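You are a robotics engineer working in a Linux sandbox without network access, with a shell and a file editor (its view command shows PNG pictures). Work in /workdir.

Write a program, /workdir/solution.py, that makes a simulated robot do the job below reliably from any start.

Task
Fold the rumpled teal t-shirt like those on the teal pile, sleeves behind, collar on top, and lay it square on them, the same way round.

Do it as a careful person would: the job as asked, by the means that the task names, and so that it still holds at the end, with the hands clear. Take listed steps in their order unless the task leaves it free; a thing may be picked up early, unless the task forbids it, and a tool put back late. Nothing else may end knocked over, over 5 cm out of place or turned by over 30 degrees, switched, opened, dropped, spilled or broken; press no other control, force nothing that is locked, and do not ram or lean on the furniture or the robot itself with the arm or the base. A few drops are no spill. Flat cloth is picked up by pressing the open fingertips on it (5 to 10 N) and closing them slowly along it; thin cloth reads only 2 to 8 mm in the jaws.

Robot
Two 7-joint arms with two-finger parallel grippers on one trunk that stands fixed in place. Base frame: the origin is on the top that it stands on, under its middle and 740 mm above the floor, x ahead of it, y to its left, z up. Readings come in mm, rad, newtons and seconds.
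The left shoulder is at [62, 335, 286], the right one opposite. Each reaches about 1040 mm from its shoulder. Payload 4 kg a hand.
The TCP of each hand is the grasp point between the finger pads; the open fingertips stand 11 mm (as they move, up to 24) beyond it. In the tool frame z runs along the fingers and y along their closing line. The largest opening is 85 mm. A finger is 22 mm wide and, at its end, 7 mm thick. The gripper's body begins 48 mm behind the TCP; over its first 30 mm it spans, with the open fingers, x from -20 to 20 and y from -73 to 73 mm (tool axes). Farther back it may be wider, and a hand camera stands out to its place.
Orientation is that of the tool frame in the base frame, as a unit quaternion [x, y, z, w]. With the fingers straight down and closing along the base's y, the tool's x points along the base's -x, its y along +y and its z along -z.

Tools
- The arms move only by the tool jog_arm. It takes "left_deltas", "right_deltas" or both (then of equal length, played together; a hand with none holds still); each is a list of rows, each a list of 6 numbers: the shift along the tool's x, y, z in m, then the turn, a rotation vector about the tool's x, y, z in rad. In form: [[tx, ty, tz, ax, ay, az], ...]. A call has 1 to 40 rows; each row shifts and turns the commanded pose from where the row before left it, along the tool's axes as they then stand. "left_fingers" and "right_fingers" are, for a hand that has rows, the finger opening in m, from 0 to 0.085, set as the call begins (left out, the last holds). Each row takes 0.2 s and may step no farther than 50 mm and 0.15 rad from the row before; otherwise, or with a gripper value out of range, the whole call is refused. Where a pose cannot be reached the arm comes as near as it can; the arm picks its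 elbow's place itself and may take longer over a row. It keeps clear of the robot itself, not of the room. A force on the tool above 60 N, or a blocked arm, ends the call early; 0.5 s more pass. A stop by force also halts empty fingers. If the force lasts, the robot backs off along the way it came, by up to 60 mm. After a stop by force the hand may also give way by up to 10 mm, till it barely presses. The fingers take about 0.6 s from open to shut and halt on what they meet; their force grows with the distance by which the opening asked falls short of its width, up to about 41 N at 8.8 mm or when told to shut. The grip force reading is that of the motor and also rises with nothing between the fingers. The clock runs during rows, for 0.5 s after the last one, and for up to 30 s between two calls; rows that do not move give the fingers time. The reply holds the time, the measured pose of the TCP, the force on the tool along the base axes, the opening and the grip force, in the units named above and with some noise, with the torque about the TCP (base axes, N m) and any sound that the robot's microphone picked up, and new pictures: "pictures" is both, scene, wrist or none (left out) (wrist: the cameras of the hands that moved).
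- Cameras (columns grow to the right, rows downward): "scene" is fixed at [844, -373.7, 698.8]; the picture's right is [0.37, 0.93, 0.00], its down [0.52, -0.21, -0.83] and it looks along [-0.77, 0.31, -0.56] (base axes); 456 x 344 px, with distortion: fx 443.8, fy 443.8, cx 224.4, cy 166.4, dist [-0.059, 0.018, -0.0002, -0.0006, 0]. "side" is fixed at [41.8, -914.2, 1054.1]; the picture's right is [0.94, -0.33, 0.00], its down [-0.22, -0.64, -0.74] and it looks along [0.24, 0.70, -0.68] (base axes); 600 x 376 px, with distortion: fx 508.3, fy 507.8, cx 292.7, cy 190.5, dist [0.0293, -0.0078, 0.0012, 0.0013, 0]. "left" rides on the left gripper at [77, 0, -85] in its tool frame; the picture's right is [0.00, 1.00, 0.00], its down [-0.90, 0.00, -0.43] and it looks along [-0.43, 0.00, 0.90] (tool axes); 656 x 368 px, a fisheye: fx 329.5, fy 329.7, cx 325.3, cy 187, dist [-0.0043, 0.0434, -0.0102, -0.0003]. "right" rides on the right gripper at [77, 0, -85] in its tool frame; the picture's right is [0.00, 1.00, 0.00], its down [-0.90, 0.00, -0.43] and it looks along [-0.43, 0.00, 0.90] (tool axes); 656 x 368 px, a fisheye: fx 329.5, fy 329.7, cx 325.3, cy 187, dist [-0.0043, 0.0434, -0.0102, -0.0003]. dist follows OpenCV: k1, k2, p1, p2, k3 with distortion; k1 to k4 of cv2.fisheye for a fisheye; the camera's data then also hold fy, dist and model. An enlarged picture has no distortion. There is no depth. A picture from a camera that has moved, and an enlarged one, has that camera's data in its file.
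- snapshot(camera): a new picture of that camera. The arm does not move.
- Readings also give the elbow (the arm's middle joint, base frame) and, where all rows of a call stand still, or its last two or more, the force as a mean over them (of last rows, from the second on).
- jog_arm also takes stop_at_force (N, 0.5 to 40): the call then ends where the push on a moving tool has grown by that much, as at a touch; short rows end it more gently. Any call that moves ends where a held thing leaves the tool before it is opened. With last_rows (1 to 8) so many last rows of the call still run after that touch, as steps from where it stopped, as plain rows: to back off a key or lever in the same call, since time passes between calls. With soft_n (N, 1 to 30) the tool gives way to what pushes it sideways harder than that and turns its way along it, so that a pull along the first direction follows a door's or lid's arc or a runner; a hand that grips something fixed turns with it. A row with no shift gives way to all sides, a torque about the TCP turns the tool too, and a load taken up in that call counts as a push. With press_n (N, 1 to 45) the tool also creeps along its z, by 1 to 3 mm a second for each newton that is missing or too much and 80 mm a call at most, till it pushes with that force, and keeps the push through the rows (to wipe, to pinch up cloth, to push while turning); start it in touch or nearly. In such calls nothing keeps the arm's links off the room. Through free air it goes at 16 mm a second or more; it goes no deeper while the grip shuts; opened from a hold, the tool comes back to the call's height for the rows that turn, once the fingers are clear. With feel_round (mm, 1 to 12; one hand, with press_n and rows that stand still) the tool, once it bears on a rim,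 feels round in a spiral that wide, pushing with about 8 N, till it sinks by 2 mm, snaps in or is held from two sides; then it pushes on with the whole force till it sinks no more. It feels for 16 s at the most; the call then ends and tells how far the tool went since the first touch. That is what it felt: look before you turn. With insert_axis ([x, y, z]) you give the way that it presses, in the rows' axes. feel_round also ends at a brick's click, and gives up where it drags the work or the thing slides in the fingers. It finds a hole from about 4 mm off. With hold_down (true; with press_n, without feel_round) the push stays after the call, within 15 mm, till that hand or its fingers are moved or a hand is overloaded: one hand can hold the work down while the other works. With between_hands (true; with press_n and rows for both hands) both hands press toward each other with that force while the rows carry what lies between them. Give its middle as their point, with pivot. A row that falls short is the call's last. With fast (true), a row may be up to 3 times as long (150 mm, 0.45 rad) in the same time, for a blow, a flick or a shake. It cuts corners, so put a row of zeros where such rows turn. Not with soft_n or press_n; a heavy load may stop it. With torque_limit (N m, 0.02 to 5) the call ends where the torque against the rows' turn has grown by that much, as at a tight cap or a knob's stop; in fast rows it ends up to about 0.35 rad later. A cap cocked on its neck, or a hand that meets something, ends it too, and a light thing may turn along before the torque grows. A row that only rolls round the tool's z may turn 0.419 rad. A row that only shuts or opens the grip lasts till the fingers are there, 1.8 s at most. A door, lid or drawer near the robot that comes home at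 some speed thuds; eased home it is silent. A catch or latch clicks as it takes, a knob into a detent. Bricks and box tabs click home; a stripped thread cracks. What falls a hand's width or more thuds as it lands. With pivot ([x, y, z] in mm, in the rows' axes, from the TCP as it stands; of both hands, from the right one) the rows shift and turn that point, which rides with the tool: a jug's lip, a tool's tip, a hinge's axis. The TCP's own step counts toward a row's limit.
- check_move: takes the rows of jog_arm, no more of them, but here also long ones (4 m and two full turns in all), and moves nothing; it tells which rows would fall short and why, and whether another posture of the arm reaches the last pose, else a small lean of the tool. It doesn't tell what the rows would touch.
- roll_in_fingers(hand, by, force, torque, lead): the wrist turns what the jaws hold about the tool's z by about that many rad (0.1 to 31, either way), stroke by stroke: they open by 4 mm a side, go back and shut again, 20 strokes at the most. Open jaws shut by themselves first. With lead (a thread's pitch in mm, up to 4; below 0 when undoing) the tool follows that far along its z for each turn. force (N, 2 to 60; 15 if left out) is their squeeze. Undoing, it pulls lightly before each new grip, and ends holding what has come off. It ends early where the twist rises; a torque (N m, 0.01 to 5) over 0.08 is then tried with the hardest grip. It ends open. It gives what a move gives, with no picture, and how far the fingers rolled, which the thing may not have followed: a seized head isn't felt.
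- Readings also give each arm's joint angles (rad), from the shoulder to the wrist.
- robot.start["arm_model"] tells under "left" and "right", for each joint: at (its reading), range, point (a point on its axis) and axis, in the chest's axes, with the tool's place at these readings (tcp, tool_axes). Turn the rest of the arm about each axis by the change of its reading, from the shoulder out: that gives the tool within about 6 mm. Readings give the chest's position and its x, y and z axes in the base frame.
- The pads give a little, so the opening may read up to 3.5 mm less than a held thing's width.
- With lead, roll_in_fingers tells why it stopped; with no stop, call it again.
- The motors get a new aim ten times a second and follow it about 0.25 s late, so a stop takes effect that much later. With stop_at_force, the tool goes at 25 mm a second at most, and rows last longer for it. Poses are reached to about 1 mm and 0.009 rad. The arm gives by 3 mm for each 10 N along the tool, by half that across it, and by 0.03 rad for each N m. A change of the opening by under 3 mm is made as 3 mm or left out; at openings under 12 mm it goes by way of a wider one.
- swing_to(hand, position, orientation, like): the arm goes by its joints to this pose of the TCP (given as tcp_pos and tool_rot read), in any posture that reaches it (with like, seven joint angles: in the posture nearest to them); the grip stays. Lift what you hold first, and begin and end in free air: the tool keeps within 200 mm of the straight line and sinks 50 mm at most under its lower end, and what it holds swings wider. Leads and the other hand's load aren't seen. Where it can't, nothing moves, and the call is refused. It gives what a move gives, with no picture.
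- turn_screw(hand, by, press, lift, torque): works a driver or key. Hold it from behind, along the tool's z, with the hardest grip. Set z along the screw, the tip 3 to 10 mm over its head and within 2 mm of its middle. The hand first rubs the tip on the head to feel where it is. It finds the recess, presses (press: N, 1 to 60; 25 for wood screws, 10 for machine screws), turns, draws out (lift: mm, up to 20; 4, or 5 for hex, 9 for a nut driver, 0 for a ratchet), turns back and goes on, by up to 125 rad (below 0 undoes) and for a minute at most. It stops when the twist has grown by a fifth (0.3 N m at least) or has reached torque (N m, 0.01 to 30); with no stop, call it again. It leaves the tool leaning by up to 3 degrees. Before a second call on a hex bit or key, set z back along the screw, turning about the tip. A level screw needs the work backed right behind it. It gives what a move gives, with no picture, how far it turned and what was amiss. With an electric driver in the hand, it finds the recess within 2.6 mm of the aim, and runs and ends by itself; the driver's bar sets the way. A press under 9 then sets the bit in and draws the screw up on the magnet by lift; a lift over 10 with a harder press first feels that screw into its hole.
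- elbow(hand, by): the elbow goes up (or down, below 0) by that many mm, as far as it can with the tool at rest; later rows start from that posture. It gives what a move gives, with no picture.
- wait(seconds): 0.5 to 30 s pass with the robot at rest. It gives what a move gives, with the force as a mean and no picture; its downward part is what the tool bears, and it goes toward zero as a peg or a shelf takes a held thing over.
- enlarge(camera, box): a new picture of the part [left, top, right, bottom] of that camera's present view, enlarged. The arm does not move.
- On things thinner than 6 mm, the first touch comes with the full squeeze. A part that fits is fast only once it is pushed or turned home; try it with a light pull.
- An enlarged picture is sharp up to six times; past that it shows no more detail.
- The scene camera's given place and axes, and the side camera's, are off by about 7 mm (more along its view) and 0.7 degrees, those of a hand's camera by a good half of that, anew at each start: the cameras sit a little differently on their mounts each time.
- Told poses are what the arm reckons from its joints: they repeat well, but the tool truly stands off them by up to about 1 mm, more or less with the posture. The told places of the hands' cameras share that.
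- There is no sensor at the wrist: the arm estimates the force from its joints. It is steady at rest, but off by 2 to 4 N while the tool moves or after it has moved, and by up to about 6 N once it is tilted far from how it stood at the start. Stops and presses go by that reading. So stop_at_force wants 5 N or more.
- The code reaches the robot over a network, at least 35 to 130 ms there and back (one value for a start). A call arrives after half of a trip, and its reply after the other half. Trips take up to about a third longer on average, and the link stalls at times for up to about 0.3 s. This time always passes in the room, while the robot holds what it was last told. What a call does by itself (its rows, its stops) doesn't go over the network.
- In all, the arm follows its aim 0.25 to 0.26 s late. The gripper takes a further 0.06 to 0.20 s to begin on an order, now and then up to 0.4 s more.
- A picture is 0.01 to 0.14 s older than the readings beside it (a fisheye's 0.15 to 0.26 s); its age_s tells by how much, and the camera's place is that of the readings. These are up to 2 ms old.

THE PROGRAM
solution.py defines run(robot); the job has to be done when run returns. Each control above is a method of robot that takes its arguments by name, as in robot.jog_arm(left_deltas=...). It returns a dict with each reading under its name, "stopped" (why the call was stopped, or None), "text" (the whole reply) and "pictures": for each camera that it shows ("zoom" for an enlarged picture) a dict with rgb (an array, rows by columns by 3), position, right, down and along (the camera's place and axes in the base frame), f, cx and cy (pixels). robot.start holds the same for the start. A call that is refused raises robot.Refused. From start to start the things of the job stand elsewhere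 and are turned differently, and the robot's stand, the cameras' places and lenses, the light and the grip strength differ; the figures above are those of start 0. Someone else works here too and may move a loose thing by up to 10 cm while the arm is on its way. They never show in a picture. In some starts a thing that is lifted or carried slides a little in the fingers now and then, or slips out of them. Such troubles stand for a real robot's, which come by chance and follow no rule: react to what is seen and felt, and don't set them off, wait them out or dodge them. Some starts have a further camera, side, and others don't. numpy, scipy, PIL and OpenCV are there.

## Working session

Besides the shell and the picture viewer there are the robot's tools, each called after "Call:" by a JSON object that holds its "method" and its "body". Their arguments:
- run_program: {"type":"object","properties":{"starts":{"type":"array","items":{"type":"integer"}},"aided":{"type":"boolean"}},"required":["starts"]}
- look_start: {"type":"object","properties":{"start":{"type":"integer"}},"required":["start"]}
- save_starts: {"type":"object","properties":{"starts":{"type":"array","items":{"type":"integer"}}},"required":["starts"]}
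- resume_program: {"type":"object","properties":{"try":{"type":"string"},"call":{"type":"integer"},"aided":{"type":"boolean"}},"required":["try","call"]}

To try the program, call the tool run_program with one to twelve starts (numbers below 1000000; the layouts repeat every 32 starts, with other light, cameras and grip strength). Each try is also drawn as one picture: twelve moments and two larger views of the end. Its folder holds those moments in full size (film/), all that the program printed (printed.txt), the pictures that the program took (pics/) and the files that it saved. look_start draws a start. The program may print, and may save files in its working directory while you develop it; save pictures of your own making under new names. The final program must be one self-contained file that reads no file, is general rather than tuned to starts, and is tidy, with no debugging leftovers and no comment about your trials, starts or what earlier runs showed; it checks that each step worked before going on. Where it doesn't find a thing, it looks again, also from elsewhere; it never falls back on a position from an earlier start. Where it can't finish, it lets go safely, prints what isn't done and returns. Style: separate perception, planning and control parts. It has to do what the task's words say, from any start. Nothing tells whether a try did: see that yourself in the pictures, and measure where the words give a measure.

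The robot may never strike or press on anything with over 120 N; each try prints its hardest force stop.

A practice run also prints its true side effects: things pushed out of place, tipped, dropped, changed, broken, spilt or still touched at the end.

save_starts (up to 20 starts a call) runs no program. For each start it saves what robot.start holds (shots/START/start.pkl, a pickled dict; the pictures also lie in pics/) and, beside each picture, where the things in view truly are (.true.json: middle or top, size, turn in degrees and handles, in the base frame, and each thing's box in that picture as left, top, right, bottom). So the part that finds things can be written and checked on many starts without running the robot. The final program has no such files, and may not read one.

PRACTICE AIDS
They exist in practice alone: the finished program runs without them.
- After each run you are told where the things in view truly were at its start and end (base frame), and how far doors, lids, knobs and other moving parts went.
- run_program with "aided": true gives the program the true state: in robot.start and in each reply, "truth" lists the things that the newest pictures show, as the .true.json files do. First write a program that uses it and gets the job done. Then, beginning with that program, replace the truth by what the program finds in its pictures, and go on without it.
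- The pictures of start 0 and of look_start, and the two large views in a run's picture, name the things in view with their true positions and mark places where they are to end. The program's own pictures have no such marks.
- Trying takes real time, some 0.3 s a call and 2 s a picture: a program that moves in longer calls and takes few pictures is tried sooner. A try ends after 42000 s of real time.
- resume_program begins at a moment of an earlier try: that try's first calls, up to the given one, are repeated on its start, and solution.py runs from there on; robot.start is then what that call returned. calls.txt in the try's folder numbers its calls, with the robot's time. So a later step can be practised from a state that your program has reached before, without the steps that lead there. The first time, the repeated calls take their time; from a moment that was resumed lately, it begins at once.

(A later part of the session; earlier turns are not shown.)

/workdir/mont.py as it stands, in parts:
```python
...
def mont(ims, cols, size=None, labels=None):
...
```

Call:
{"method": "run_program", "body": {"starts": [0,1,2,3,4,5,6,7,8,9,10,11], "aided": true}}

```text
start 0: the program ran to its end; ended at 18 s after 5 calls; force stops 0; side effects: none; picture: runs/004_start0/film.png
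truly, at the start (base frame, mm): teal t-shirt middle [222.0, -108.0, 33.0], its own corners (two of the hem, then the upper outer ends) [[233.0, -58.0, 35.0], [249.0, -77.0, 1.0], [227.0, -148.0, 1.0], [163.0, -3.0, 11.0]], the middle of its top edge [160.0, -121.0, 2.0], 17% lying open
truly, at the end (base frame, mm): teal t-shirt middle [222.0, -108.0, 33.0], its own corners (two of the hem, then the upper outer ends) [[233.0, -58.0, 35.0], [249.0, -77.0, 1.0], [227.0, -148.0, 1.0], [163.0, -3.0, 11.0]], the middle of its top edge [160.0, -121.0, 2.0], 17% lying open
time_s: 15.8
left_tcp_pos: [400.2, 330.0, 449.9]
left_tool_rot: [0.977, 0.0, 0.214, 0.001]
left_ft_force: [-0.5, -1.7, -0.1]
left_moment: [0.24, -0.17, 0.24]
left_grip_width: 85.2
left_grip_force: 0.1
left_joint angles: [-0.106, -0.243, -0.065, 1.695, -0.037, 1.258, 0.045]
left_elbow: [-40.9, 325.0, 694.1]
right_tcp_pos: [399.7, -330.2, 449.9]
right_tool_rot: [0.977, -0.001, 0.215, 0.0]
right_ft_force: [1.3, -1.8, 0.7]
right_moment: [0.37, 0.07, 0.17]
right_grip_width: 85.2
right_grip_force: 0.0
right_joint angles: [-0.052, -0.246, -0.031, 1.7, -0.016, 1.253, 0.021]
right_elbow: [-42.9, -329.9, 693.9]
chest position: [-0.1, -0.1, 285.7]
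chest axes: [[1.0, 0.0, 0.0], [0.0, 1.0, 0.0], [0.0, 0.0, 1.0]]
time_s: 18.2
left_tcp_pos: [248.8, 599.1, 549.8]
left_tool_rot: [0.975, -0.002, 0.224, -0.003]
left_ft_force: [0.3, 0.5, -0.7]
left_moment: [0.02, -0.01, 0.05]
left_grip_width: 85.2
left_grip_force: 0.0
left_joint angles: [-0.047, -0.168, 1.065, 1.237, -0.262, 1.772, 1.044]
left_elbow: [-4.9, 336.0, 702.0]
right_tcp_pos: [249.9, -110.7, 549.9]
right_tool_rot: [0.975, 0.001, 0.222, 0.0]
right_ft_force: [1.4, -0.7, -0.9]
right_moment: [0.2, 0.01, 0.13]
right_grip_width: 85.2
right_grip_force: 0.0
right_joint angles: [-0.143, -0.309, -0.855, 1.283, 0.061, 1.723, -0.709]
right_elbow: [-72.1, -318.9, 684.9]
left joints allow a turn about the tool's z of: [2.967, -4.189]
right joints allow a turn about the tool's z of: [3.142, -4.189]
chest position: [-0.1, -0.1, 285.7]
chest axes: [[1.0, 0.0001, 0.0], [-0.0001, 1.0, 0.0], [0.0, 0.0, 1.0]]
[{'name': 'teal t-shirt', 'centre': [222.0, -108.0, 33.0], 'corners': [[280.0, -24.0, 37.0], [139.0, -6.0, 12.0], [128.0, -189.0, 2.0], [314.0, -178.0, 9.0]], 'top_z': 92.0, 'own_corners': [[233.0, -58.0, 35.0], [249.0, -77.0, 1.0], [227.0, -148.0, 1.0], [163.0, -3.0, 11.0]], 'lies_open': 0.17, 'neck': [160.0, -121.0, 2.0]}]

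start 1: the program ran to its end; ended at 18 s after 5 calls; force stops 0; side effects: none; picture: runs/004_start1/film.png
truly, at the start (base frame, mm): teal t-shirt middle [268.0, -201.0, 33.0], its own corners (two of the hem, then the upper outer ends) [[305.0, -166.0, 35.0], [308.0, -191.0, 1.0], [250.0, -237.0, 1.0], [278.0, -81.0, 11.0]], the middle of its top edge [209.0, -177.0, 2.0], 17% lying open
truly, at the end (base frame, mm): teal t-shirt middle [268.0, -201.0, 33.0], its own corners (two of the hem, then the upper outer ends) [[305.0, -166.0, 35.0], [308.0, -191.0, 1.0], [250.0, -237.0, 1.0], [278.0, -81.0, 11.0]], the middle of its top edge [209.0, -177.0, 2.0], 17% lying open
time_s: 15.4
left_tcp_pos: [399.8, 330.2, 449.8]
left_tool_rot: [0.976, -0.001, 0.217, 0.0]
left_ft_force: [-1.6, -0.2, -0.8]
left_moment: [-0.01, -0.33, 0.32]
left_grip_width: 85.3
left_grip_force: 0.1
left_joint angles: [-0.082, -0.248, -0.049, 1.702, -0.028, 1.25, 0.035]
left_elbow: [-44.0, 327.0, 694.2]
right_tcp_pos: [400.3, -330.3, 449.9]
right_tool_rot: [0.976, 0.002, 0.217, -0.001]
right_ft_force: [1.1, -1.1, -0.5]
right_moment: [0.23, 0.17, 0.09]
right_grip_width: 85.3
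right_grip_force: 0.0
right_joint angles: [-0.073, -0.246, -0.04, 1.7, -0.028, 1.251, 0.037]
right_elbow: [-42.9, -328.0, 694.0]
chest position: [-0.1, 0.2, 285.9]
chest axes: [[1.0, 0.0, 0.0], [0.0, 1.0, 0.0], [0.0, 0.0, 1.0]]
time_s: 17.7
left_tcp_pos: [250.1, 599.2, 550.8]
left_tool_rot: [0.976, -0.002, 0.218, 0.001]
left_ft_force: [-1.0, -0.8, -0.6]
left_moment: [-0.03, -0.22, 0.3]
left_grip_width: 85.3
left_grip_force: 0.1
left_joint angles: [-0.056, -0.141, 1.084, 1.218, -0.281, 1.796, 1.059]
left_elbow: [6.1, 336.2, 703.0]
right_tcp_pos: [250.6, -109.4, 550.1]
right_tool_rot: [0.976, -0.001, 0.22, 0.002]
right_ft_force: [1.9, 0.5, 0.9]
right_moment: [-0.23, 0.18, -0.03]
right_grip_width: 85.3
right_grip_force: 0.0
right_joint angles: [-0.141, -0.293, -0.878, 1.272, 0.079, 1.731, -0.73]
right_elbow: [-65.9, -320.1, 686.9]
left joints allow a turn about the tool's z of: [2.967, -4.189]
right joints allow a turn about the tool's z of: [3.142, -4.014]
chest position: [-0.1, 0.2, 285.9]
chest axes: [[1.0, 0.0, 0.0], [0.0, 1.0, 0.0], [0.0, 0.0, 1.0]]
[{'name': 'teal t-shirt', 'centre': [268.0, -201.0, 33.0], 'corners': [[364.0, -164.0, 37.0], [257.0, -70.0, 12.0], [145.0, -215.0, 2.0], [305.0, -311.0, 9.0]], 'top_z': 92.0, 'own_corners': [[305.0, -166.0, 35.0], [308.0, -191.0, 1.0], [250.0, -237.0, 1.0], [278.0, -81.0, 11.0]], 'lies_open': 0.17, 'neck': [209.0, -177.0, 2.0]}]

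start 2: the program ran to its end; ended at 18 s after 5 calls; force stops 0; side effects: none; picture: runs/004_start2/film.png
truly, at the start (base frame, mm): teal t-shirt middle [246.0, -10.0, 33.0], its own corners (two of the hem, then the upper outer ends) [[266.0, 37.0, 35.0], [279.0, 16.0, 1.0], [245.0, -51.0, 1.0], [206.0, 103.0, 11.0]], the middle of its top edge [183.0, -13.0, 2.0], 17% lying open
truly, at the end (base frame, mm): teal t-shirt middle [246.0, -10.0, 33.0], its own corners (two of the hem, then the upper outer ends) [[266.0, 37.0, 35.0], [279.0, 16.0, 1.0], [245.0, -51.0, 1.0], [206.0, 103.0, 11.0]], the middle of its top edge [183.0, -13.0, 2.0], 17% lying open
time_s: 15.7
left_tcp_pos: [400.0, 329.8, 450.0]
left_tool_rot: [0.977, -0.002, 0.215, 0.0]
left_ft_force: [0.7, 0.0, -0.5]
left_moment: [0.01, -0.05, 0.01]
left_grip_width: 85.1
left_grip_force: 0.0
left_joint angles: [-0.117, -0.244, -0.073, 1.698, -0.04, 1.255, 0.051]
left_elbow: [-41.9, 322.8, 694.0]
right_tcp_pos: [399.9, -329.9, 450.1]
right_tool_rot: [0.976, 0.001, 0.216, 0.002]
right_ft_force: [0.1, 0.2, -0.2]
right_moment: [-0.05, -0.04, -0.17]
right_grip_width: 85.1
right_grip_force: 0.0
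right_joint angles: [-0.119, -0.248, -0.079, 1.7, -0.033, 1.251, 0.044]
right_elbow: [-43.0, -322.9, 694.0]
chest position: [0.1, 0.1, 285.7]
chest axes: [[1.0, 0.0, 0.0], [0.0, 1.0, 0.0], [0.0, 0.0, 1.0]]
time_s: 17.9
left_tcp_pos: [248.1, 599.0, 549.8]
left_tool_rot: [0.975, 0.001, 0.221, 0.001]
left_ft_force: [-0.1, -0.6, 1.2]
left_moment: [0.08, -0.09, 0.0]
left_grip_width: 85.1
left_grip_force: 0.0
left_joint angles: [-0.045, -0.155, 1.086, 1.229, -0.274, 1.787, 1.052]
left_elbow: [0.0, 336.0, 701.8]
right_tcp_pos: [250.0, -110.3, 550.6]
right_tool_rot: [0.975, -0.002, 0.221, -0.001]
right_ft_force: [0.0, -1.3, 0.1]
right_moment: [0.14, -0.06, -0.12]
right_grip_width: 85.1
right_grip_force: 0.0
right_joint angles: [-0.155, -0.307, -0.864, 1.278, 0.059, 1.726, -0.71]
right_elbow: [-71.1, -316.9, 685.1]
left joints allow a turn about the tool's z of: [2.967, -4.189]
right joints allow a turn about the tool's z of: [3.142, -4.014]
chest position: [0.1, 0.1, 285.7]
chest axes: [[1.0, 0.0, 0.0], [0.0, 1.0, 0.0], [0.0, 0.0, 1.0]]
[{'name': 'teal t-shirt', 'centre': [246.0, -10.0, 33.0], 'corners': [[318.0, 62.0, 37.0], [182.0, 104.0, 12.0], [140.0, -74.0, 2.0], [325.0, -95.0, 9.0]], 'top_z': 92.0, 'own_corners': [[266.0, 37.0, 35.0], [279.0, 16.0, 1.0], [245.0, -51.0, 1.0], [206.0, 103.0, 11.0]], 'lies_open': 0.17, 'neck': [183.0, -13.0, 2.0]}]

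start 3: the program ran to its end; ended at 18 s after 5 calls; force stops 0; side effects: none; picture: runs/004_start3/film.png
truly, at the start (base frame, mm): teal t-shirt middle [266.0, -59.0, 33.0], its own corners (two of the hem, then the upper outer ends) [[281.0, -9.0, 35.0], [296.0, -29.0, 1.0], [269.0, -99.0, 1.0], [214.0, 49.0, 11.0]], the middle of its top edge [204.0, -68.0, 2.0], 17% lying open
truly, at the end (base frame, mm): teal t-shirt middle [266.0, -59.0, 33.0], its own corners (two of the hem, then the upper outer ends) [[281.0, -9.0, 35.0], [296.0, -29.0, 1.0], [269.0, -99.0, 1.0], [214.0, 49.0, 11.0]], the middle of its top edge [204.0, -68.0, 2.0], 17% lying open
time_s: 15.0
left_tcp_pos: [399.7, 330.2, 450.2]
left_tool_rot: [0.976, -0.001, 0.217, -0.001]
left_ft_force: [-1.2, -0.9, 0.3]
left_moment: [0.26, -0.19, 0.16]
left_grip_width: 85.2
left_grip_force: 0.1
left_joint angles: [-0.084, -0.248, -0.052, 1.702, -0.024, 1.251, 0.035]
left_elbow: [-43.8, 327.0, 693.9]
right_tcp_pos: [400.1, -330.3, 450.0]
right_tool_rot: [0.976, -0.001, 0.217, -0.002]
right_ft_force: [-0.6, -0.9, 0.7]
right_moment: [-0.12, 0.19, 0.05]
right_grip_width: 85.2
right_grip_force: 0.0
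right_joint angles: [-0.056, -0.248, -0.03, 1.702, -0.021, 1.25, 0.026]
right_elbow: [-42.8, -330.0, 694.2]
chest position: [0.2, 0.2, 285.7]
chest axes: [[1.0, 0.0, 0.0], [0.0, 1.0, 0.0], [0.0, 0.0, 1.0]]
time_s: 17.3
left_tcp_pos: [249.7, 599.4, 550.2]
left_tool_rot: [0.976, 0.002, 0.22, 0.0]
left_ft_force: [-2.0, -1.3, -2.2]
left_moment: [0.23, -0.49, 0.22]
left_grip_width: 85.2
left_grip_force: 0.2
left_joint angles: [-0.058, -0.152, 1.07, 1.227, -0.272, 1.784, 1.047]
left_elbow: [1.9, 334.8, 703.0]
right_tcp_pos: [248.6, -109.1, 549.6]
right_tool_rot: [0.975, 0.002, 0.221, 0.0]
right_ft_force: [-0.4, -2.1, 0.0]
right_moment: [0.17, 0.08, 0.1]
right_grip_width: 85.2
right_grip_force: 0.1
right_joint angles: [-0.152, -0.307, -0.869, 1.278, 0.059, 1.728, -0.71]
right_elbow: [-71.0, -318.0, 684.9]
left joints allow a turn about the tool's z of: [2.967, -4.189]
right joints allow a turn about the tool's z of: [3.142, -4.014]
chest position: [0.2, 0.2, 285.7]
chest axes: [[1.0, 0.0, 0.0], [0.0, 1.0, 0.0], [0.0, 0.0, 1.0]]
[{'name': 'teal t-shirt', 'centre': [266.0, -59.0, 33.0], 'corners': [[330.0, 22.0, 36.0], [190.0, 48.0, 12.0], [168.0, -134.0, 2.0], [355.0, -133.0, 9.0]], 'top_z': 92.0, 'own_corners': [[281.0, -9.0, 35.0], [296.0, -29.0, 1.0], [269.0, -99.0, 1.0], [214.0, 49.0, 11.0]], 'lies_open': 0.17, 'neck': [204.0, -68.0, 2.0]}]

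start 4: the program ran to its end; ended at 18 s after 5 calls; force stops 0; side effects: none; picture: runs/004_start4/film.png
truly, at the start (base frame, mm): teal t-shirt middle [229.0, -99.0, 33.0], its own corners (two of the hem, then the upper outer ends) [[269.0, -66.0, 35.0], [270.0, -91.0, 1.0], [209.0, -134.0, 1.0], [247.0, 20.0, 11.0]], the middle of its top edge [172.0, -71.0, 2.0], 18% lying open
truly, at the end (base frame, mm): teal t-shirt middle [229.0, -99.0, 33.0], its own corners (two of the hem, then the upper outer ends) [[269.0, -66.0, 35.0], [270.0, -91.0, 1.0], [209.0, -134.0, 1.0], [247.0, 20.0, 11.0]], the middle of its top edge [172.0, -71.0, 2.0], 18% lying open
time_s: 15.5
left_tcp_pos: [400.2, 330.1, 450.2]
left_tool_rot: [0.976, -0.001, 0.217, -0.001]
left_ft_force: [-0.5, -0.9, 0.6]
left_moment: [-0.11, -0.06, 0.03]
left_grip_width: 85.0
left_grip_force: 0.1
left_joint angles: [-0.096, -0.248, -0.061, 1.7, -0.03, 1.25, 0.038]
left_elbow: [-43.9, 325.0, 694.1]
right_tcp_pos: [400.0, -329.9, 449.7]
right_tool_rot: [0.976, 0.0, 0.217, -0.001]
right_ft_force: [0.6, 1.7, 1.9]
right_moment: [-0.19, 0.42, -0.5]
right_grip_width: 85.0
right_grip_force: 0.0
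right_joint angles: [-0.11, -0.248, -0.068, 1.702, -0.038, 1.248, 0.045]
right_elbow: [-43.9, -323.8, 693.9]
chest position: [0.2, 0.1, 285.8]
chest axes: [[1.0, 0.0, 0.0], [0.0, 1.0, 0.0], [0.0, 0.0, 1.0]]
time_s: 17.8
left_tcp_pos: [249.2, 599.5, 550.0]
left_tool_rot: [0.976, -0.001, 0.219, 0.0]
left_ft_force: [-0.8, -1.6, 0.1]
left_moment: [-0.02, -0.15, 0.03]
left_grip_width: 85.0
left_grip_force: 0.1
left_joint angles: [-0.079, -0.143, 1.066, 1.225, -0.283, 1.791, 1.065]
left_elbow: [4.9, 334.0, 702.9]
right_tcp_pos: [250.4, -109.9, 550.5]
right_tool_rot: [0.976, -0.001, 0.22, 0.001]
right_ft_force: [-1.5, 0.2, 2.0]
right_moment: [0.06, -0.06, -0.26]
right_grip_width: 85.0
right_grip_force: 0.0
right_joint angles: [-0.15, -0.298, -0.874, 1.272, 0.07, 1.73, -0.721]
right_elbow: [-67.9, -317.9, 686.1]
left joints allow a turn about the tool's z of: [2.967, -4.189]
right joints allow a turn about the tool's z of: [3.142, -4.014]
chest position: [0.2, 0.1, 285.8]
chest axes: [[1.0, 0.0, 0.0], [0.0, 1.0, 0.0], [0.0, 0.0, 1.0]]
[{'name': 'teal t-shirt', 'centre': [229.0, -99.0, 33.0], 'corners': [[327.0, -68.0, 36.0], [226.0, 32.0, 12.0], [106.0, -106.0, 2.0], [260.0, -211.0, 9.0]], 'top_z': 91.0, 'own_corners': [[269.0, -66.0, 35.0], [270.0, -91.0, 1.0], [209.0, -134.0, 1.0], [247.0, 20.0, 11.0]], 'lies_open': 0.18, 'neck': [172.0, -71.0, 2.0]}]

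start 5: the program ran to its end; ended at 19 s after 5 calls; force stops 0; side effects: none; picture: runs/004_start5/film.png
truly, at the start (base frame, mm): teal t-shirt middle [323.0, -72.0, 33.0], its own corners (two of the hem, then the upper outer ends) [[339.0, -23.0, 35.0], [353.0, -43.0, 1.0], [325.0, -112.0, 1.0], [274.0, 38.0, 11.0]], the middle of its top edge [260.0, -79.0, 2.0], 18% lying open
truly, at the end (base frame, mm): teal t-shirt middle [323.0, -72.0, 33.0], its own corners (two of the hem, then the upper outer ends) [[339.0, -23.0, 35.0], [353.0, -43.0, 1.0], [325.0, -112.0, 1.0], [274.0, 38.0, 11.0]], the middle of its top edge [260.0, -79.0, 2.0], 18% lying open
time_s: 16.1
left_tcp_pos: [400.2, 329.7, 449.8]
left_tool_rot: [0.976, 0.0, 0.216, -0.001]
left_ft_force: [1.0, 0.6, 0.9]
left_moment: [0.05, 0.16, 0.05]
left_grip_width: 85.1
left_grip_force: 0.1
left_joint angles: [-0.049, -0.244, -0.033, 1.698, -0.012, 1.253, 0.017]
left_elbow: [-42.0, 330.2, 693.9]
right_tcp_pos: [399.7, -330.2, 449.4]
right_tool_rot: [0.976, -0.002, 0.216, -0.001]
right_ft_force: [0.0, -0.1, -1.4]
right_moment: [0.04, -0.23, 0.13]
right_grip_width: 85.1
right_grip_force: 0.1
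right_joint angles: [-0.077, -0.246, -0.045, 1.702, -0.026, 1.251, 0.026]
right_elbow: [-43.0, -326.9, 694.0]
chest position: [-0.2, 0.0, 285.7]
chest axes: [[1.0, 0.0, 0.0], [0.0, 1.0, 0.0], [0.0, 0.0, 1.0]]
time_s: 18.6
left_tcp_pos: [249.8, 600.8, 550.1]
left_tool_rot: [0.975, -0.002, 0.221, 0.0]
left_ft_force: [0.3, 1.2, 1.9]
left_moment: [0.05, 0.14, 0.08]
left_grip_width: 85.1
left_grip_force: 0.1
left_joint angles: [-0.049, -0.147, 1.091, 1.223, -0.281, 1.789, 1.063]
left_elbow: [4.0, 335.8, 702.9]
right_tcp_pos: [249.0, -110.4, 549.9]
right_tool_rot: [0.976, 0.0, 0.22, 0.001]
right_ft_force: [3.0, -0.4, 0.4]
right_moment: [0.05, 0.31, 0.14]
right_grip_width: 85.1
right_grip_force: 0.1
right_joint angles: [-0.143, -0.3, -0.869, 1.276, 0.07, 1.731, -0.719]
right_elbow: [-68.9, -319.0, 686.1]
left joints allow a turn about the tool's z of: [2.967, -4.189]
right joints allow a turn about the tool's z of: [3.142, -4.014]
chest position: [-0.2, 0.0, 285.7]
chest axes: [[1.0, 0.0001, 0.0], [-0.0001, 1.0, 0.0], [0.0, 0.0, 1.0]]
[{'name': 'teal t-shirt', 'centre': [323.0, -72.0, 33.0], 'corners': [[389.0, 7.0, 37.0], [250.0, 37.0, 12.0], [223.0, -145.0, 2.0], [409.0, -149.0, 9.0]], 'top_z': 92.0, 'own_corners': [[339.0, -23.0, 35.0], [353.0, -43.0, 1.0], [325.0, -112.0, 1.0], [274.0, 38.0, 11.0]], 'lies_open': 0.18, 'neck': [260.0, -79.0, 2.0]}]

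start 6: the program ran to its end; ended at 18 s after 5 calls; force stops 0; side effects: none; picture: runs/004_start6/film.png
truly, at the start (base frame, mm): teal t-shirt middle [307.0, -50.0, 33.0], its own corners (two of the hem, then the upper outer ends) [[332.0, -5.0, 35.0], [342.0, -28.0, 1.0], [300.0, -90.0, 1.0], [281.0, 67.0, 11.0]], the middle of its top edge [244.0, -44.0, 2.0], 17% lying open
truly, at the end (base frame, mm): teal t-shirt middle [307.0, -50.0, 33.0], its own corners (two of the hem, then the upper outer ends) [[332.0, -5.0, 35.0], [342.0, -28.0, 1.0], [300.0, -90.0, 1.0], [281.0, 67.0, 11.0]], the middle of its top edge [244.0, -44.0, 2.0], 17% lying open
time_s: 15.8
left_tcp_pos: [399.9, 329.7, 449.9]
left_tool_rot: [0.977, -0.002, 0.215, -0.001]
left_ft_force: [-1.7, -0.6, 0.9]
left_moment: [0.24, -0.19, -0.02]
left_grip_width: 85.1
left_grip_force: 0.1
left_joint angles: [-0.059, -0.244, -0.038, 1.696, -0.017, 1.257, 0.026]
left_elbow: [-41.9, 328.9, 694.1]
right_tcp_pos: [400.0, -329.8, 450.0]
right_tool_rot: [0.976, -0.002, 0.218, 0.0]
right_ft_force: [-1.1, -1.5, 1.0]
right_moment: [0.17, -0.38, -0.11]
right_grip_width: 85.1
right_grip_force: 0.1
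right_joint angles: [-0.059, -0.248, -0.037, 1.702, -0.019, 1.248, 0.023]
right_elbow: [-44.0, -329.0, 693.9]
chest position: [0.0, -0.0, 285.8]
chest axes: [[1.0, 0.0, 0.0], [0.0, 1.0, 0.0], [0.0, 0.0, 1.0]]
time_s: 18.0
left_tcp_pos: [249.2, 600.3, 548.9]
left_tool_rot: [0.975, -0.001, 0.222, 0.003]
left_ft_force: [-1.3, -1.8, -1.1]
left_moment: [0.26, -0.31, -0.02]
left_grip_width: 85.1
left_grip_force: 0.1
left_joint angles: [-0.024, -0.155, 1.103, 1.229, -0.272, 1.784, 1.051]
left_elbow: [0.2, 337.3, 701.8]
right_tcp_pos: [249.0, -110.5, 550.3]
right_tool_rot: [0.976, 0.001, 0.22, 0.001]
right_ft_force: [-0.8, -0.3, 1.5]
right_moment: [-0.08, -0.25, -0.05]
right_grip_width: 85.1
right_grip_force: 0.0
right_joint angles: [-0.154, -0.307, -0.866, 1.276, 0.059, 1.73, -0.705]
right_elbow: [-71.1, -317.0, 685.0]
left joints allow a turn about the tool's z of: [2.967, -4.189]
right joints allow a turn about the tool's z of: [3.142, -4.014]
chest position: [0.0, -0.0, 285.8]
chest axes: [[1.0, 0.0, 0.0], [0.0, 1.0, 0.0], [0.0, 0.0, 1.0]]
[{'name': 'teal t-shirt', 'centre': [307.0, -50.0, 33.0], 'corners': [[387.0, 13.0, 37.0], [257.0, 71.0, 12.0], [194.0, -100.0, 2.0], [375.0, -144.0, 9.0]], 'top_z': 92.0, 'own_corners': [[332.0, -5.0, 35.0], [342.0, -28.0, 1.0], [300.0, -90.0, 1.0], [281.0, 67.0, 11.0]], 'lies_open': 0.17, 'neck': [244.0, -44.0, 2.0]}]

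start 7: the program ran to its end; ended at 19 s after 5 calls; force stops 0; side effects: none; picture: runs/004_start7/film.png
truly, at the start (base frame, mm): teal t-shirt middle [270.0, -49.0, 33.0], its own corners (two of the hem, then the upper outer ends) [[289.0, -1.0, 35.0], [302.0, -23.0, 1.0], [270.0, -90.0, 1.0], [228.0, 63.0, 11.0]], the middle of its top edge [207.0, -53.0, 2.0], 18% lying open
truly, at the end (base frame, mm): teal t-shirt middle [270.0, -49.0, 33.0], its own corners (two of the hem, then the upper outer ends) [[289.0, -1.0, 35.0], [302.0, -23.0, 1.0], [270.0, -90.0, 1.0], [228.0, 63.0, 11.0]], the middle of its top edge [207.0, -53.0, 2.0], 18% lying open
time_s: 15.8
left_tcp_pos: [400.3, 329.9, 449.5]
left_tool_rot: [0.976, 0.0, 0.216, -0.001]
left_ft_force: [-0.3, -1.2, -0.7]
left_moment: [0.13, 0.0, 0.17]
left_grip_width: 85.2
left_grip_force: 0.0
left_joint angles: [-0.117, -0.244, -0.077, 1.698, -0.035, 1.253, 0.042]
left_elbow: [-42.1, 323.0, 694.0]
right_tcp_pos: [400.1, -329.9, 449.8]
right_tool_rot: [0.976, 0.0, 0.216, 0.002]
right_ft_force: [0.9, 0.5, -0.7]
right_moment: [-0.13, 0.26, -0.01]
right_grip_width: 85.2
right_grip_force: 0.0
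right_joint angles: [-0.11, -0.246, -0.072, 1.698, -0.031, 1.253, 0.04]
right_elbow: [-43.0, -323.9, 694.0]
chest position: [0.1, 0.1, 285.7]
chest axes: [[1.0, 0.0, 0.0], [0.0, 1.0, 0.0], [0.0, 0.0, 1.0]]
time_s: 18.3
left_tcp_pos: [249.9, 600.7, 550.5]
left_tool_rot: [0.976, -0.002, 0.22, 0.0]
left_ft_force: [-1.4, -1.1, -0.4]
left_moment: [0.12, -0.21, 0.24]
left_grip_width: 85.2
left_grip_force: 0.0
left_joint angles: [-0.065, -0.14, 1.084, 1.22, -0.286, 1.792, 1.066]
left_elbow: [6.0, 334.9, 703.2]
right_tcp_pos: [249.5, -110.7, 551.4]
right_tool_rot: [0.976, -0.002, 0.22, -0.004]
right_ft_force: [1.4, 0.1, -0.3]
right_moment: [-0.07, 0.22, 0.06]
right_grip_width: 85.2
right_grip_force: 0.0
right_joint angles: [-0.161, -0.312, -0.855, 1.274, 0.047, 1.728, -0.7]
right_elbow: [-73.0, -316.0, 685.0]
left joints allow a turn about the tool's z of: [2.967, -4.189]
right joints allow a turn about the tool's z of: [3.142, -4.014]
chest position: [0.1, 0.1, 285.7]
chest axes: [[1.0, 0.0, 0.0], [0.0, 1.0, 0.0], [0.0, 0.0, 1.0]]
[{'name': 'teal t-shirt', 'centre': [270.0, -49.0, 33.0], 'corners': [[341.0, 25.0, 37.0], [204.0, 64.0, 12.0], [166.0, -116.0, 2.0], [352.0, -132.0, 9.0]], 'top_z': 92.0, 'own_corners': [[289.0, -1.0, 35.0], [302.0, -23.0, 1.0], [270.0, -90.0, 1.0], [228.0, 63.0, 11.0]], 'lies_open': 0.18, 'neck': [207.0, -53.0, 2.0]}]

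start 8: the program ran to its end; ended at 18 s after 5 calls; force stops 0; side effects: none; picture: runs/004_start8/film.png
truly, at the start (base frame, mm): teal t-shirt middle [257.0, 18.0, 33.0], its own corners (two of the hem, then the upper outer ends) [[291.0, 57.0, 35.0], [296.0, 32.0, 1.0], [242.0, -20.0, 1.0], [256.0, 138.0, 11.0]], the middle of its top edge [197.0, 37.0, 2.0], 18% lying open
truly, at the end (base frame, mm): teal t-shirt middle [257.0, 18.0, 33.0], its own corners (two of the hem, then the upper outer ends) [[291.0, 57.0, 35.0], [296.0, 32.0, 1.0], [242.0, -20.0, 1.0], [256.0, 138.0, 11.0]], the middle of its top edge [197.0, 37.0, 2.0], 18% lying open
time_s: 15.4
left_tcp_pos: [400.3, 330.2, 449.5]
left_tool_rot: [0.977, -0.002, 0.214, 0.0]
left_ft_force: [-1.4, 0.2, -2.2]
left_moment: [-0.04, -0.36, 0.21]
left_grip_width: 85.3
left_grip_force: 0.1
left_joint angles: [-0.082, -0.243, -0.051, 1.696, -0.026, 1.257, 0.037]
left_elbow: [-41.2, 327.0, 693.9]
right_tcp_pos: [399.8, -329.9, 449.9]
right_tool_rot: [0.976, 0.0, 0.216, 0.002]
right_ft_force: [-1.2, -2.1, -0.5]
right_moment: [0.23, -0.22, 0.2]
right_grip_width: 85.3
right_grip_force: 0.1
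right_joint angles: [-0.087, -0.248, -0.059, 1.7, -0.023, 1.251, 0.03]
right_elbow: [-43.0, -325.9, 693.9]
chest position: [-0.0, 0.1, 285.7]
chest axes: [[1.0, 0.0, 0.0], [0.0, 1.0, 0.0], [0.0, 0.0, 1.0]]
time_s: 17.6
left_tcp_pos: [247.8, 599.5, 550.1]
left_tool_rot: [0.975, 0.001, 0.223, 0.002]
left_ft_force: [-2.3, 0.0, -0.3]
left_moment: [0.0, -0.26, 0.18]
left_grip_width: 85.3
left_grip_force: 0.0
left_joint angles: [-0.045, -0.155, 1.089, 1.23, -0.278, 1.785, 1.054]
left_elbow: [-0.1, 335.9, 702.0]
right_tcp_pos: [248.8, -110.7, 550.2]
right_tool_rot: [0.975, 0.001, 0.222, 0.0]
right_ft_force: [-2.9, -1.1, -1.0]
right_moment: [-0.02, -0.53, -0.06]
right_grip_width: 85.3
right_grip_force: 0.0
right_joint angles: [-0.15, -0.311, -0.859, 1.279, 0.056, 1.726, -0.705]
right_elbow: [-72.9, -317.9, 684.8]
left joints allow a turn about the tool's z of: [2.967, -4.189]
right joints allow a turn about the tool's z of: [3.142, -4.014]
chest position: [-0.0, 0.1, 285.7]
chest axes: [[1.0, 0.0, 0.0], [0.0, 1.0, 0.0], [0.0, 0.0, 1.0]]
[{'name': 'teal t-shirt', 'centre': [257.0, 18.0, 33.0], 'corners': [[349.0, 63.0, 37.0], [234.0, 147.0, 12.0], [136.0, -8.0, 2.0], [304.0, -87.0, 9.0]], 'top_z': 92.0, 'own_corners': [[291.0, 57.0, 35.0], [296.0, 32.0, 1.0], [242.0, -20.0, 1.0], [256.0, 138.0, 11.0]], 'lies_open': 0.18, 'neck': [197.0, 37.0, 2.0]}]

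start 9: the program ran to its end; ended at 18 s after 5 calls; force stops 0; side effects: none; picture: runs/004_start9/film.png
truly, at the start (base frame, mm): teal t-shirt middle [219.0, 62.0, 33.0], its own corners (two of the hem, then the upper outer ends) [[250.0, 104.0, 35.0], [257.0, 80.0, 1.0], [208.0, 23.0, 1.0], [207.0, 182.0, 11.0]], the middle of its top edge [157.0, 75.0, 2.0], 18% lying open
truly, at the end (base frame, mm): teal t-shirt middle [219.0, 62.0, 33.0], its own corners (two of the hem, then the upper outer ends) [[250.0, 104.0, 35.0], [257.0, 80.0, 1.0], [208.0, 23.0, 1.0], [207.0, 182.0, 11.0]], the middle of its top edge [157.0, 75.0, 2.0], 18% lying open
time_s: 15.7
left_tcp_pos: [400.1, 330.1, 450.1]
left_tool_rot: [0.976, -0.001, 0.216, 0.001]
left_ft_force: [0.3, -2.1, 0.0]
left_moment: [0.28, 0.29, 0.12]
left_grip_width: 85.1
left_grip_force: 0.0
left_joint angles: [-0.094, -0.244, -0.058, 1.696, -0.033, 1.255, 0.042]
left_elbow: [-41.8, 325.9, 693.9]
right_tcp_pos: [399.9, -329.9, 450.2]
right_tool_rot: [0.976, 0.001, 0.218, -0.001]
right_ft_force: [-0.4, -0.8, 1.3]
right_moment: [0.32, 0.24, -0.09]
right_grip_width: 85.1
right_grip_force: 0.1
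right_joint angles: [-0.098, -0.25, -0.058, 1.702, -0.035, 1.248, 0.045]
right_elbow: [-44.0, -325.0, 692.7]
chest position: [0.1, 0.2, 285.9]
chest axes: [[1.0, 0.0, 0.0], [0.0, 1.0, 0.0], [0.0, 0.0, 1.0]]
time_s: 17.9
left_tcp_pos: [248.9, 598.6, 550.2]
left_tool_rot: [0.975, -0.001, 0.224, -0.001]
left_ft_force: [2.0, -1.8, 0.8]
left_moment: [0.2, 0.48, 0.16]
left_grip_width: 85.1
left_grip_force: 0.0
left_joint angles: [-0.08, -0.154, 1.054, 1.234, -0.281, 1.78, 1.058]
left_elbow: [0.1, 333.9, 702.0]
right_tcp_pos: [250.0, -109.7, 549.5]
right_tool_rot: [0.976, 0.0, 0.22, 0.002]
right_ft_force: [-1.2, -0.3, 0.2]
right_moment: [0.23, -0.03, 0.02]
right_grip_width: 85.1
right_grip_force: 0.1
right_joint angles: [-0.171, -0.307, -0.876, 1.276, 0.056, 1.728, -0.703]
right_elbow: [-70.9, -315.0, 685.0]
left joints allow a turn about the tool's z of: [2.967, -4.189]
right joints allow a turn about the tool's z of: [3.142, -4.014]
chest position: [0.1, 0.2, 285.9]
chest axes: [[1.0, 0.0, 0.0], [0.0, 1.0, 0.0], [0.0, 0.0, 1.0]]
[{'name': 'teal t-shirt', 'centre': [219.0, 62.0, 33.0], 'corners': [[306.0, 117.0, 37.0], [184.0, 189.0, 12.0], [102.0, 25.0, 2.0], [277.0, -38.0, 9.0]], 'top_z': 92.0, 'own_corners': [[250.0, 104.0, 35.0], [257.0, 80.0, 1.0], [208.0, 23.0, 1.0], [207.0, 182.0, 11.0]], 'lies_open': 0.18, 'neck': [157.0, 75.0, 2.0]}]

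start 10: the program ran to its end; ended at 18 s after 5 calls; force stops 0; side effects: none; picture: runs/004_start10/film.png
truly, at the start (base frame, mm): teal t-shirt middle [267.0, -173.0, 33.0], its own corners (two of the hem, then the upper outer ends) [[278.0, -123.0, 35.0], [294.0, -141.0, 1.0], [273.0, -213.0, 1.0], [207.0, -69.0, 11.0]], the middle of its top edge [206.0, -187.0, 2.0], 17% lying open
truly, at the end (base frame, mm): teal t-shirt middle [267.0, -173.0, 33.0], its own corners (two of the hem, then the upper outer ends) [[278.0, -123.0, 35.0], [294.0, -141.0, 1.0], [273.0, -213.0, 1.0], [207.0, -69.0, 11.0]], the middle of its top edge [206.0, -187.0, 2.0], 17% lying open
time_s: 15.8
left_tcp_pos: [399.8, 329.9, 450.2]
left_tool_rot: [0.977, 0.0, 0.215, 0.0]
left_ft_force: [1.0, -0.5, -0.5]
left_moment: [-0.1, 0.15, -0.06]
left_grip_width: 85.3
left_grip_force: 0.0
left_joint angles: [-0.08, -0.244, -0.051, 1.696, -0.026, 1.257, 0.031]
left_elbow: [-42.0, 327.0, 694.0]
right_tcp_pos: [400.3, -330.6, 449.9]
right_tool_rot: [0.976, 0.0, 0.216, -0.002]
right_ft_force: [-1.1, 0.4, 0.2]
right_moment: [-0.11, -0.28, 0.03]
right_grip_width: 85.3
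right_grip_force: 0.0
right_joint angles: [-0.084, -0.244, -0.047, 1.698, -0.031, 1.253, 0.037]
right_elbow: [-42.0, -326.8, 694.0]
chest position: [-0.1, 0.1, 285.9]
chest axes: [[1.0, 0.0, 0.0], [0.0, 1.0, 0.0], [0.0, 0.0, 1.0]]
time_s: 18.1
left_tcp_pos: [249.3, 600.2, 549.9]
left_tool_rot: [0.975, -0.002, 0.221, 0.001]
left_ft_force: [0.0, 0.1, -1.5]
left_moment: [0.02, 0.02, -0.11]
left_grip_width: 85.3
left_grip_force: 0.0
left_joint angles: [-0.051, -0.145, 1.093, 1.223, -0.284, 1.791, 1.066]
left_elbow: [4.1, 335.9, 702.8]
right_tcp_pos: [250.0, -109.1, 549.3]
right_tool_rot: [0.975, -0.003, 0.222, 0.002]
right_ft_force: [-1.1, 0.2, -0.8]
right_moment: [0.05, -0.33, 0.01]
right_grip_width: 85.3
right_grip_force: 0.0
right_joint angles: [-0.157, -0.302, -0.881, 1.276, 0.068, 1.728, -0.723]
right_elbow: [-70.1, -316.8, 686.2]
left joints allow a turn about the tool's z of: [2.967, -4.189]
right joints allow a turn about the tool's z of: [3.142, -4.189]
chest position: [-0.1, 0.1, 285.9]
chest axes: [[1.0, 0.0, 0.0], [0.0, 1.0, 0.0], [0.0, 0.0, 1.0]]
[{'name': 'teal t-shirt', 'centre': [267.0, -173.0, 33.0], 'corners': [[361.0, -241.0, 9.0], [324.0, -88.0, 36.0], [183.0, -73.0, 12.0], [175.0, -256.0, 2.0]], 'top_z': 92.0, 'own_corners': [[278.0, -123.0, 35.0], [294.0, -141.0, 1.0], [273.0, -213.0, 1.0], [207.0, -69.0, 11.0]], 'lies_open': 0.17, 'neck': [206.0, -187.0, 2.0]}]

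start 11: the program ran to its end; ended at 18 s after 5 calls; force stops 0; side effects: none; picture: runs/004_start11/film.png
truly, at the start (base frame, mm): teal t-shirt middle [249.0, -121.0, 33.0], its own corners (two of the hem, then the upper outer ends) [[269.0, -73.0, 35.0], [282.0, -95.0, 1.0], [247.0, -161.0, 1.0], [211.0, -7.0, 11.0]], the middle of its top edge [186.0, -122.0, 2.0], 17% lying open
truly, at the end (base frame, mm): teal t-shirt middle [249.0, -121.0, 33.0], its own corners (two of the hem, then the upper outer ends) [[269.0, -73.0, 35.0], [282.0, -95.0, 1.0], [247.0, -161.0, 1.0], [211.0, -7.0, 11.0]], the middle of its top edge [186.0, -122.0, 2.0], 17% lying open
time_s: 15.1
left_tcp_pos: [400.1, 329.7, 449.5]
left_tool_rot: [0.977, -0.001, 0.215, 0.0]
left_ft_force: [1.4, 0.9, 0.8]
left_moment: [0.07, 0.19, -0.05]
left_grip_width: 85.3
left_grip_force: 0.1
left_joint angles: [-0.103, -0.244, -0.065, 1.696, -0.035, 1.257, 0.042]
left_elbow: [-42.0, 324.9, 693.8]
right_tcp_pos: [400.2, -329.7, 450.2]
right_tool_rot: [0.976, 0.001, 0.219, 0.001]
right_ft_force: [0.3, -1.5, -1.2]
right_moment: [0.18, -0.13, 0.07]
right_grip_width: 85.3
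right_grip_force: 0.0
right_joint angles: [-0.091, -0.25, -0.058, 1.703, -0.028, 1.246, 0.037]
right_elbow: [-44.0, -325.9, 694.1]
chest position: [-0.1, -0.0, 285.9]
chest axes: [[1.0, 0.0, 0.0], [0.0, 1.0, 0.0], [0.0, 0.0, 1.0]]
time_s: 17.4
left_tcp_pos: [248.9, 600.2, 549.9]
left_tool_rot: [0.975, 0.001, 0.221, 0.001]
left_ft_force: [0.9, 0.3, 1.2]
left_moment: [0.13, 0.06, 0.14]
left_grip_width: 85.3
left_grip_force: 0.0
left_joint angles: [-0.044, -0.154, 1.087, 1.229, -0.274, 1.784, 1.051]
left_elbow: [1.1, 336.1, 702.9]
right_tcp_pos: [250.1, -110.3, 551.0]
right_tool_rot: [0.976, -0.001, 0.217, 0.001]
right_ft_force: [0.7, -0.7, 1.5]
right_moment: [0.17, 0.14, -0.02]
right_grip_width: 85.3
right_grip_force: 0.1
right_joint angles: [-0.159, -0.298, -0.874, 1.269, 0.063, 1.737, -0.712]
right_elbow: [-68.2, -317.0, 686.0]
left joints allow a turn about the tool's z of: [2.967, -4.189]
right joints allow a turn about the tool's z of: [3.142, -4.014]
chest position: [-0.1, -0.0, 285.9]
chest axes: [[1.0, 0.0, 0.0], [0.0, 1.0, 0.0], [0.0, 0.0, 1.0]]
[{'name': 'teal t-shirt', 'centre': [249.0, -121.0, 33.0], 'corners': [[322.0, -49.0, 36.0], [186.0, -5.0, 12.0], [142.0, -183.0, 2.0], [327.0, -206.0, 9.0]], 'top_z': 92.0, 'own_corners': [[269.0, -73.0, 35.0], [282.0, -95.0, 1.0], [247.0, -161.0, 1.0], [211.0, -7.0, 11.0]], 'lies_open': 0.17, 'neck': [186.0, -122.0, 2.0]}]
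```

```bash
cd /workdir; cat > geo.py <<'E'
import numpy as np, cv2, pickle
def project(p, X):
    d=np.asarray(X,float)-p['position']; z=d@p['along']; x=d@p['right']; y=d@p['down']
    m=p.get('model')
    if m=='fisheye':
        r=np.hypot(x,y)+1e-9; t=np.arctan2(r,z); k=p['dist']; td=t*(1+k[0]*t**2+k[1]*t**4+k[2]*t**6+k[3]*t**8); x=x/r*td; y=y/r*td
    else:
        z=np.maximum(z,1e-3); x=x/z; y=y/z
        if m=='radial':
            k=p['dist']; r2=x*x+y*y; s=1+k[0]*r2+k[1]*r2**2; x,y=x*s,y*s
    return np.stack([p['cx']+p['f']*x,p['cy']+p.get('fy',p['f'])*y],-1)
def top(p,x0=-100,x1=600,y0=-700,y1=1000,mm=2,z=0):
    X,Y=np.meshgrid(np.arange(x0,x1,mm),np.arange(y0,y1,mm),indexing='ij')
    uv=project(p,np.stack([X,Y,X*0+z],-1)).astype(np.float32)
    return cv2.remap(p['rgb'][...,::-1],uv[...,0],uv[...,1],cv2.INTER_CUBIC)
def load(f): return pickle.load(open(f,'rb'))
def grid(im,x0,y0,mm,step=100):
    im=im.copy()
    for x in range(-1000,1500,step):
        for y in range(-1000,1500,step):
            cv2.drawMarker(im,(int((y-y0)/mm),int((x-x0)/mm)),(0,0,255) if x==0 or y==0 else (255,0,0),0,5,1)
    return im
E
python3 - <<'E'
from geo import *; from mont import mont
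ims=[]
for i in range(12):
    a=load(f'runs/004_start{i}/pile.pkl')['pic']; b=load(f'runs/004_start{i}/heap.pkl')['pic']
    A=top(a,x0=-250,mm=3);B=top(b,x0=-250,mm=3); A[:,:320]=B[:,:320]; ims.append(grid(A,-250,-700,3))
    T=top(a,0,600,350,950,1,z=55); h=cv2.cvtColor(T,cv2.COLOR_BGR2HSV); m=((h[...,0]>75)&(h[...,0]<105)&(h[...,1]>120)).astype(np.uint8)
    c=max(cv2.findContours(m,0,1)[0],key=cv2.contourArea); r=cv2.minAreaRect(c); print(i,round(r[0][1]),round(r[0][0]+350),np.round(r[1]),round(r[2],1))
cv2.imwrite('v/a.jpg',mont(ims,3,labels=range(12)))
E
```

```text
0 241 629 [226. 206.] 90.0
1 243 523 [223. 207.] 89.3
2 238 723 [222. 204.] 89.4
3 242 617 [228. 207.] 89.5
4 250 622 [222. 204.] 89.3
5 236 620 [225. 205.] 89.5
6 238 620 [224. 205.] 90.0
7 244 721 [226. 204.] 88.9
8 247 676 [226. 206.] 90.0
9 238 722 [223. 205.] 90.0
10 251 522 [225. 209.] 89.3
11 246 623 [226. 205.] 88.9
```

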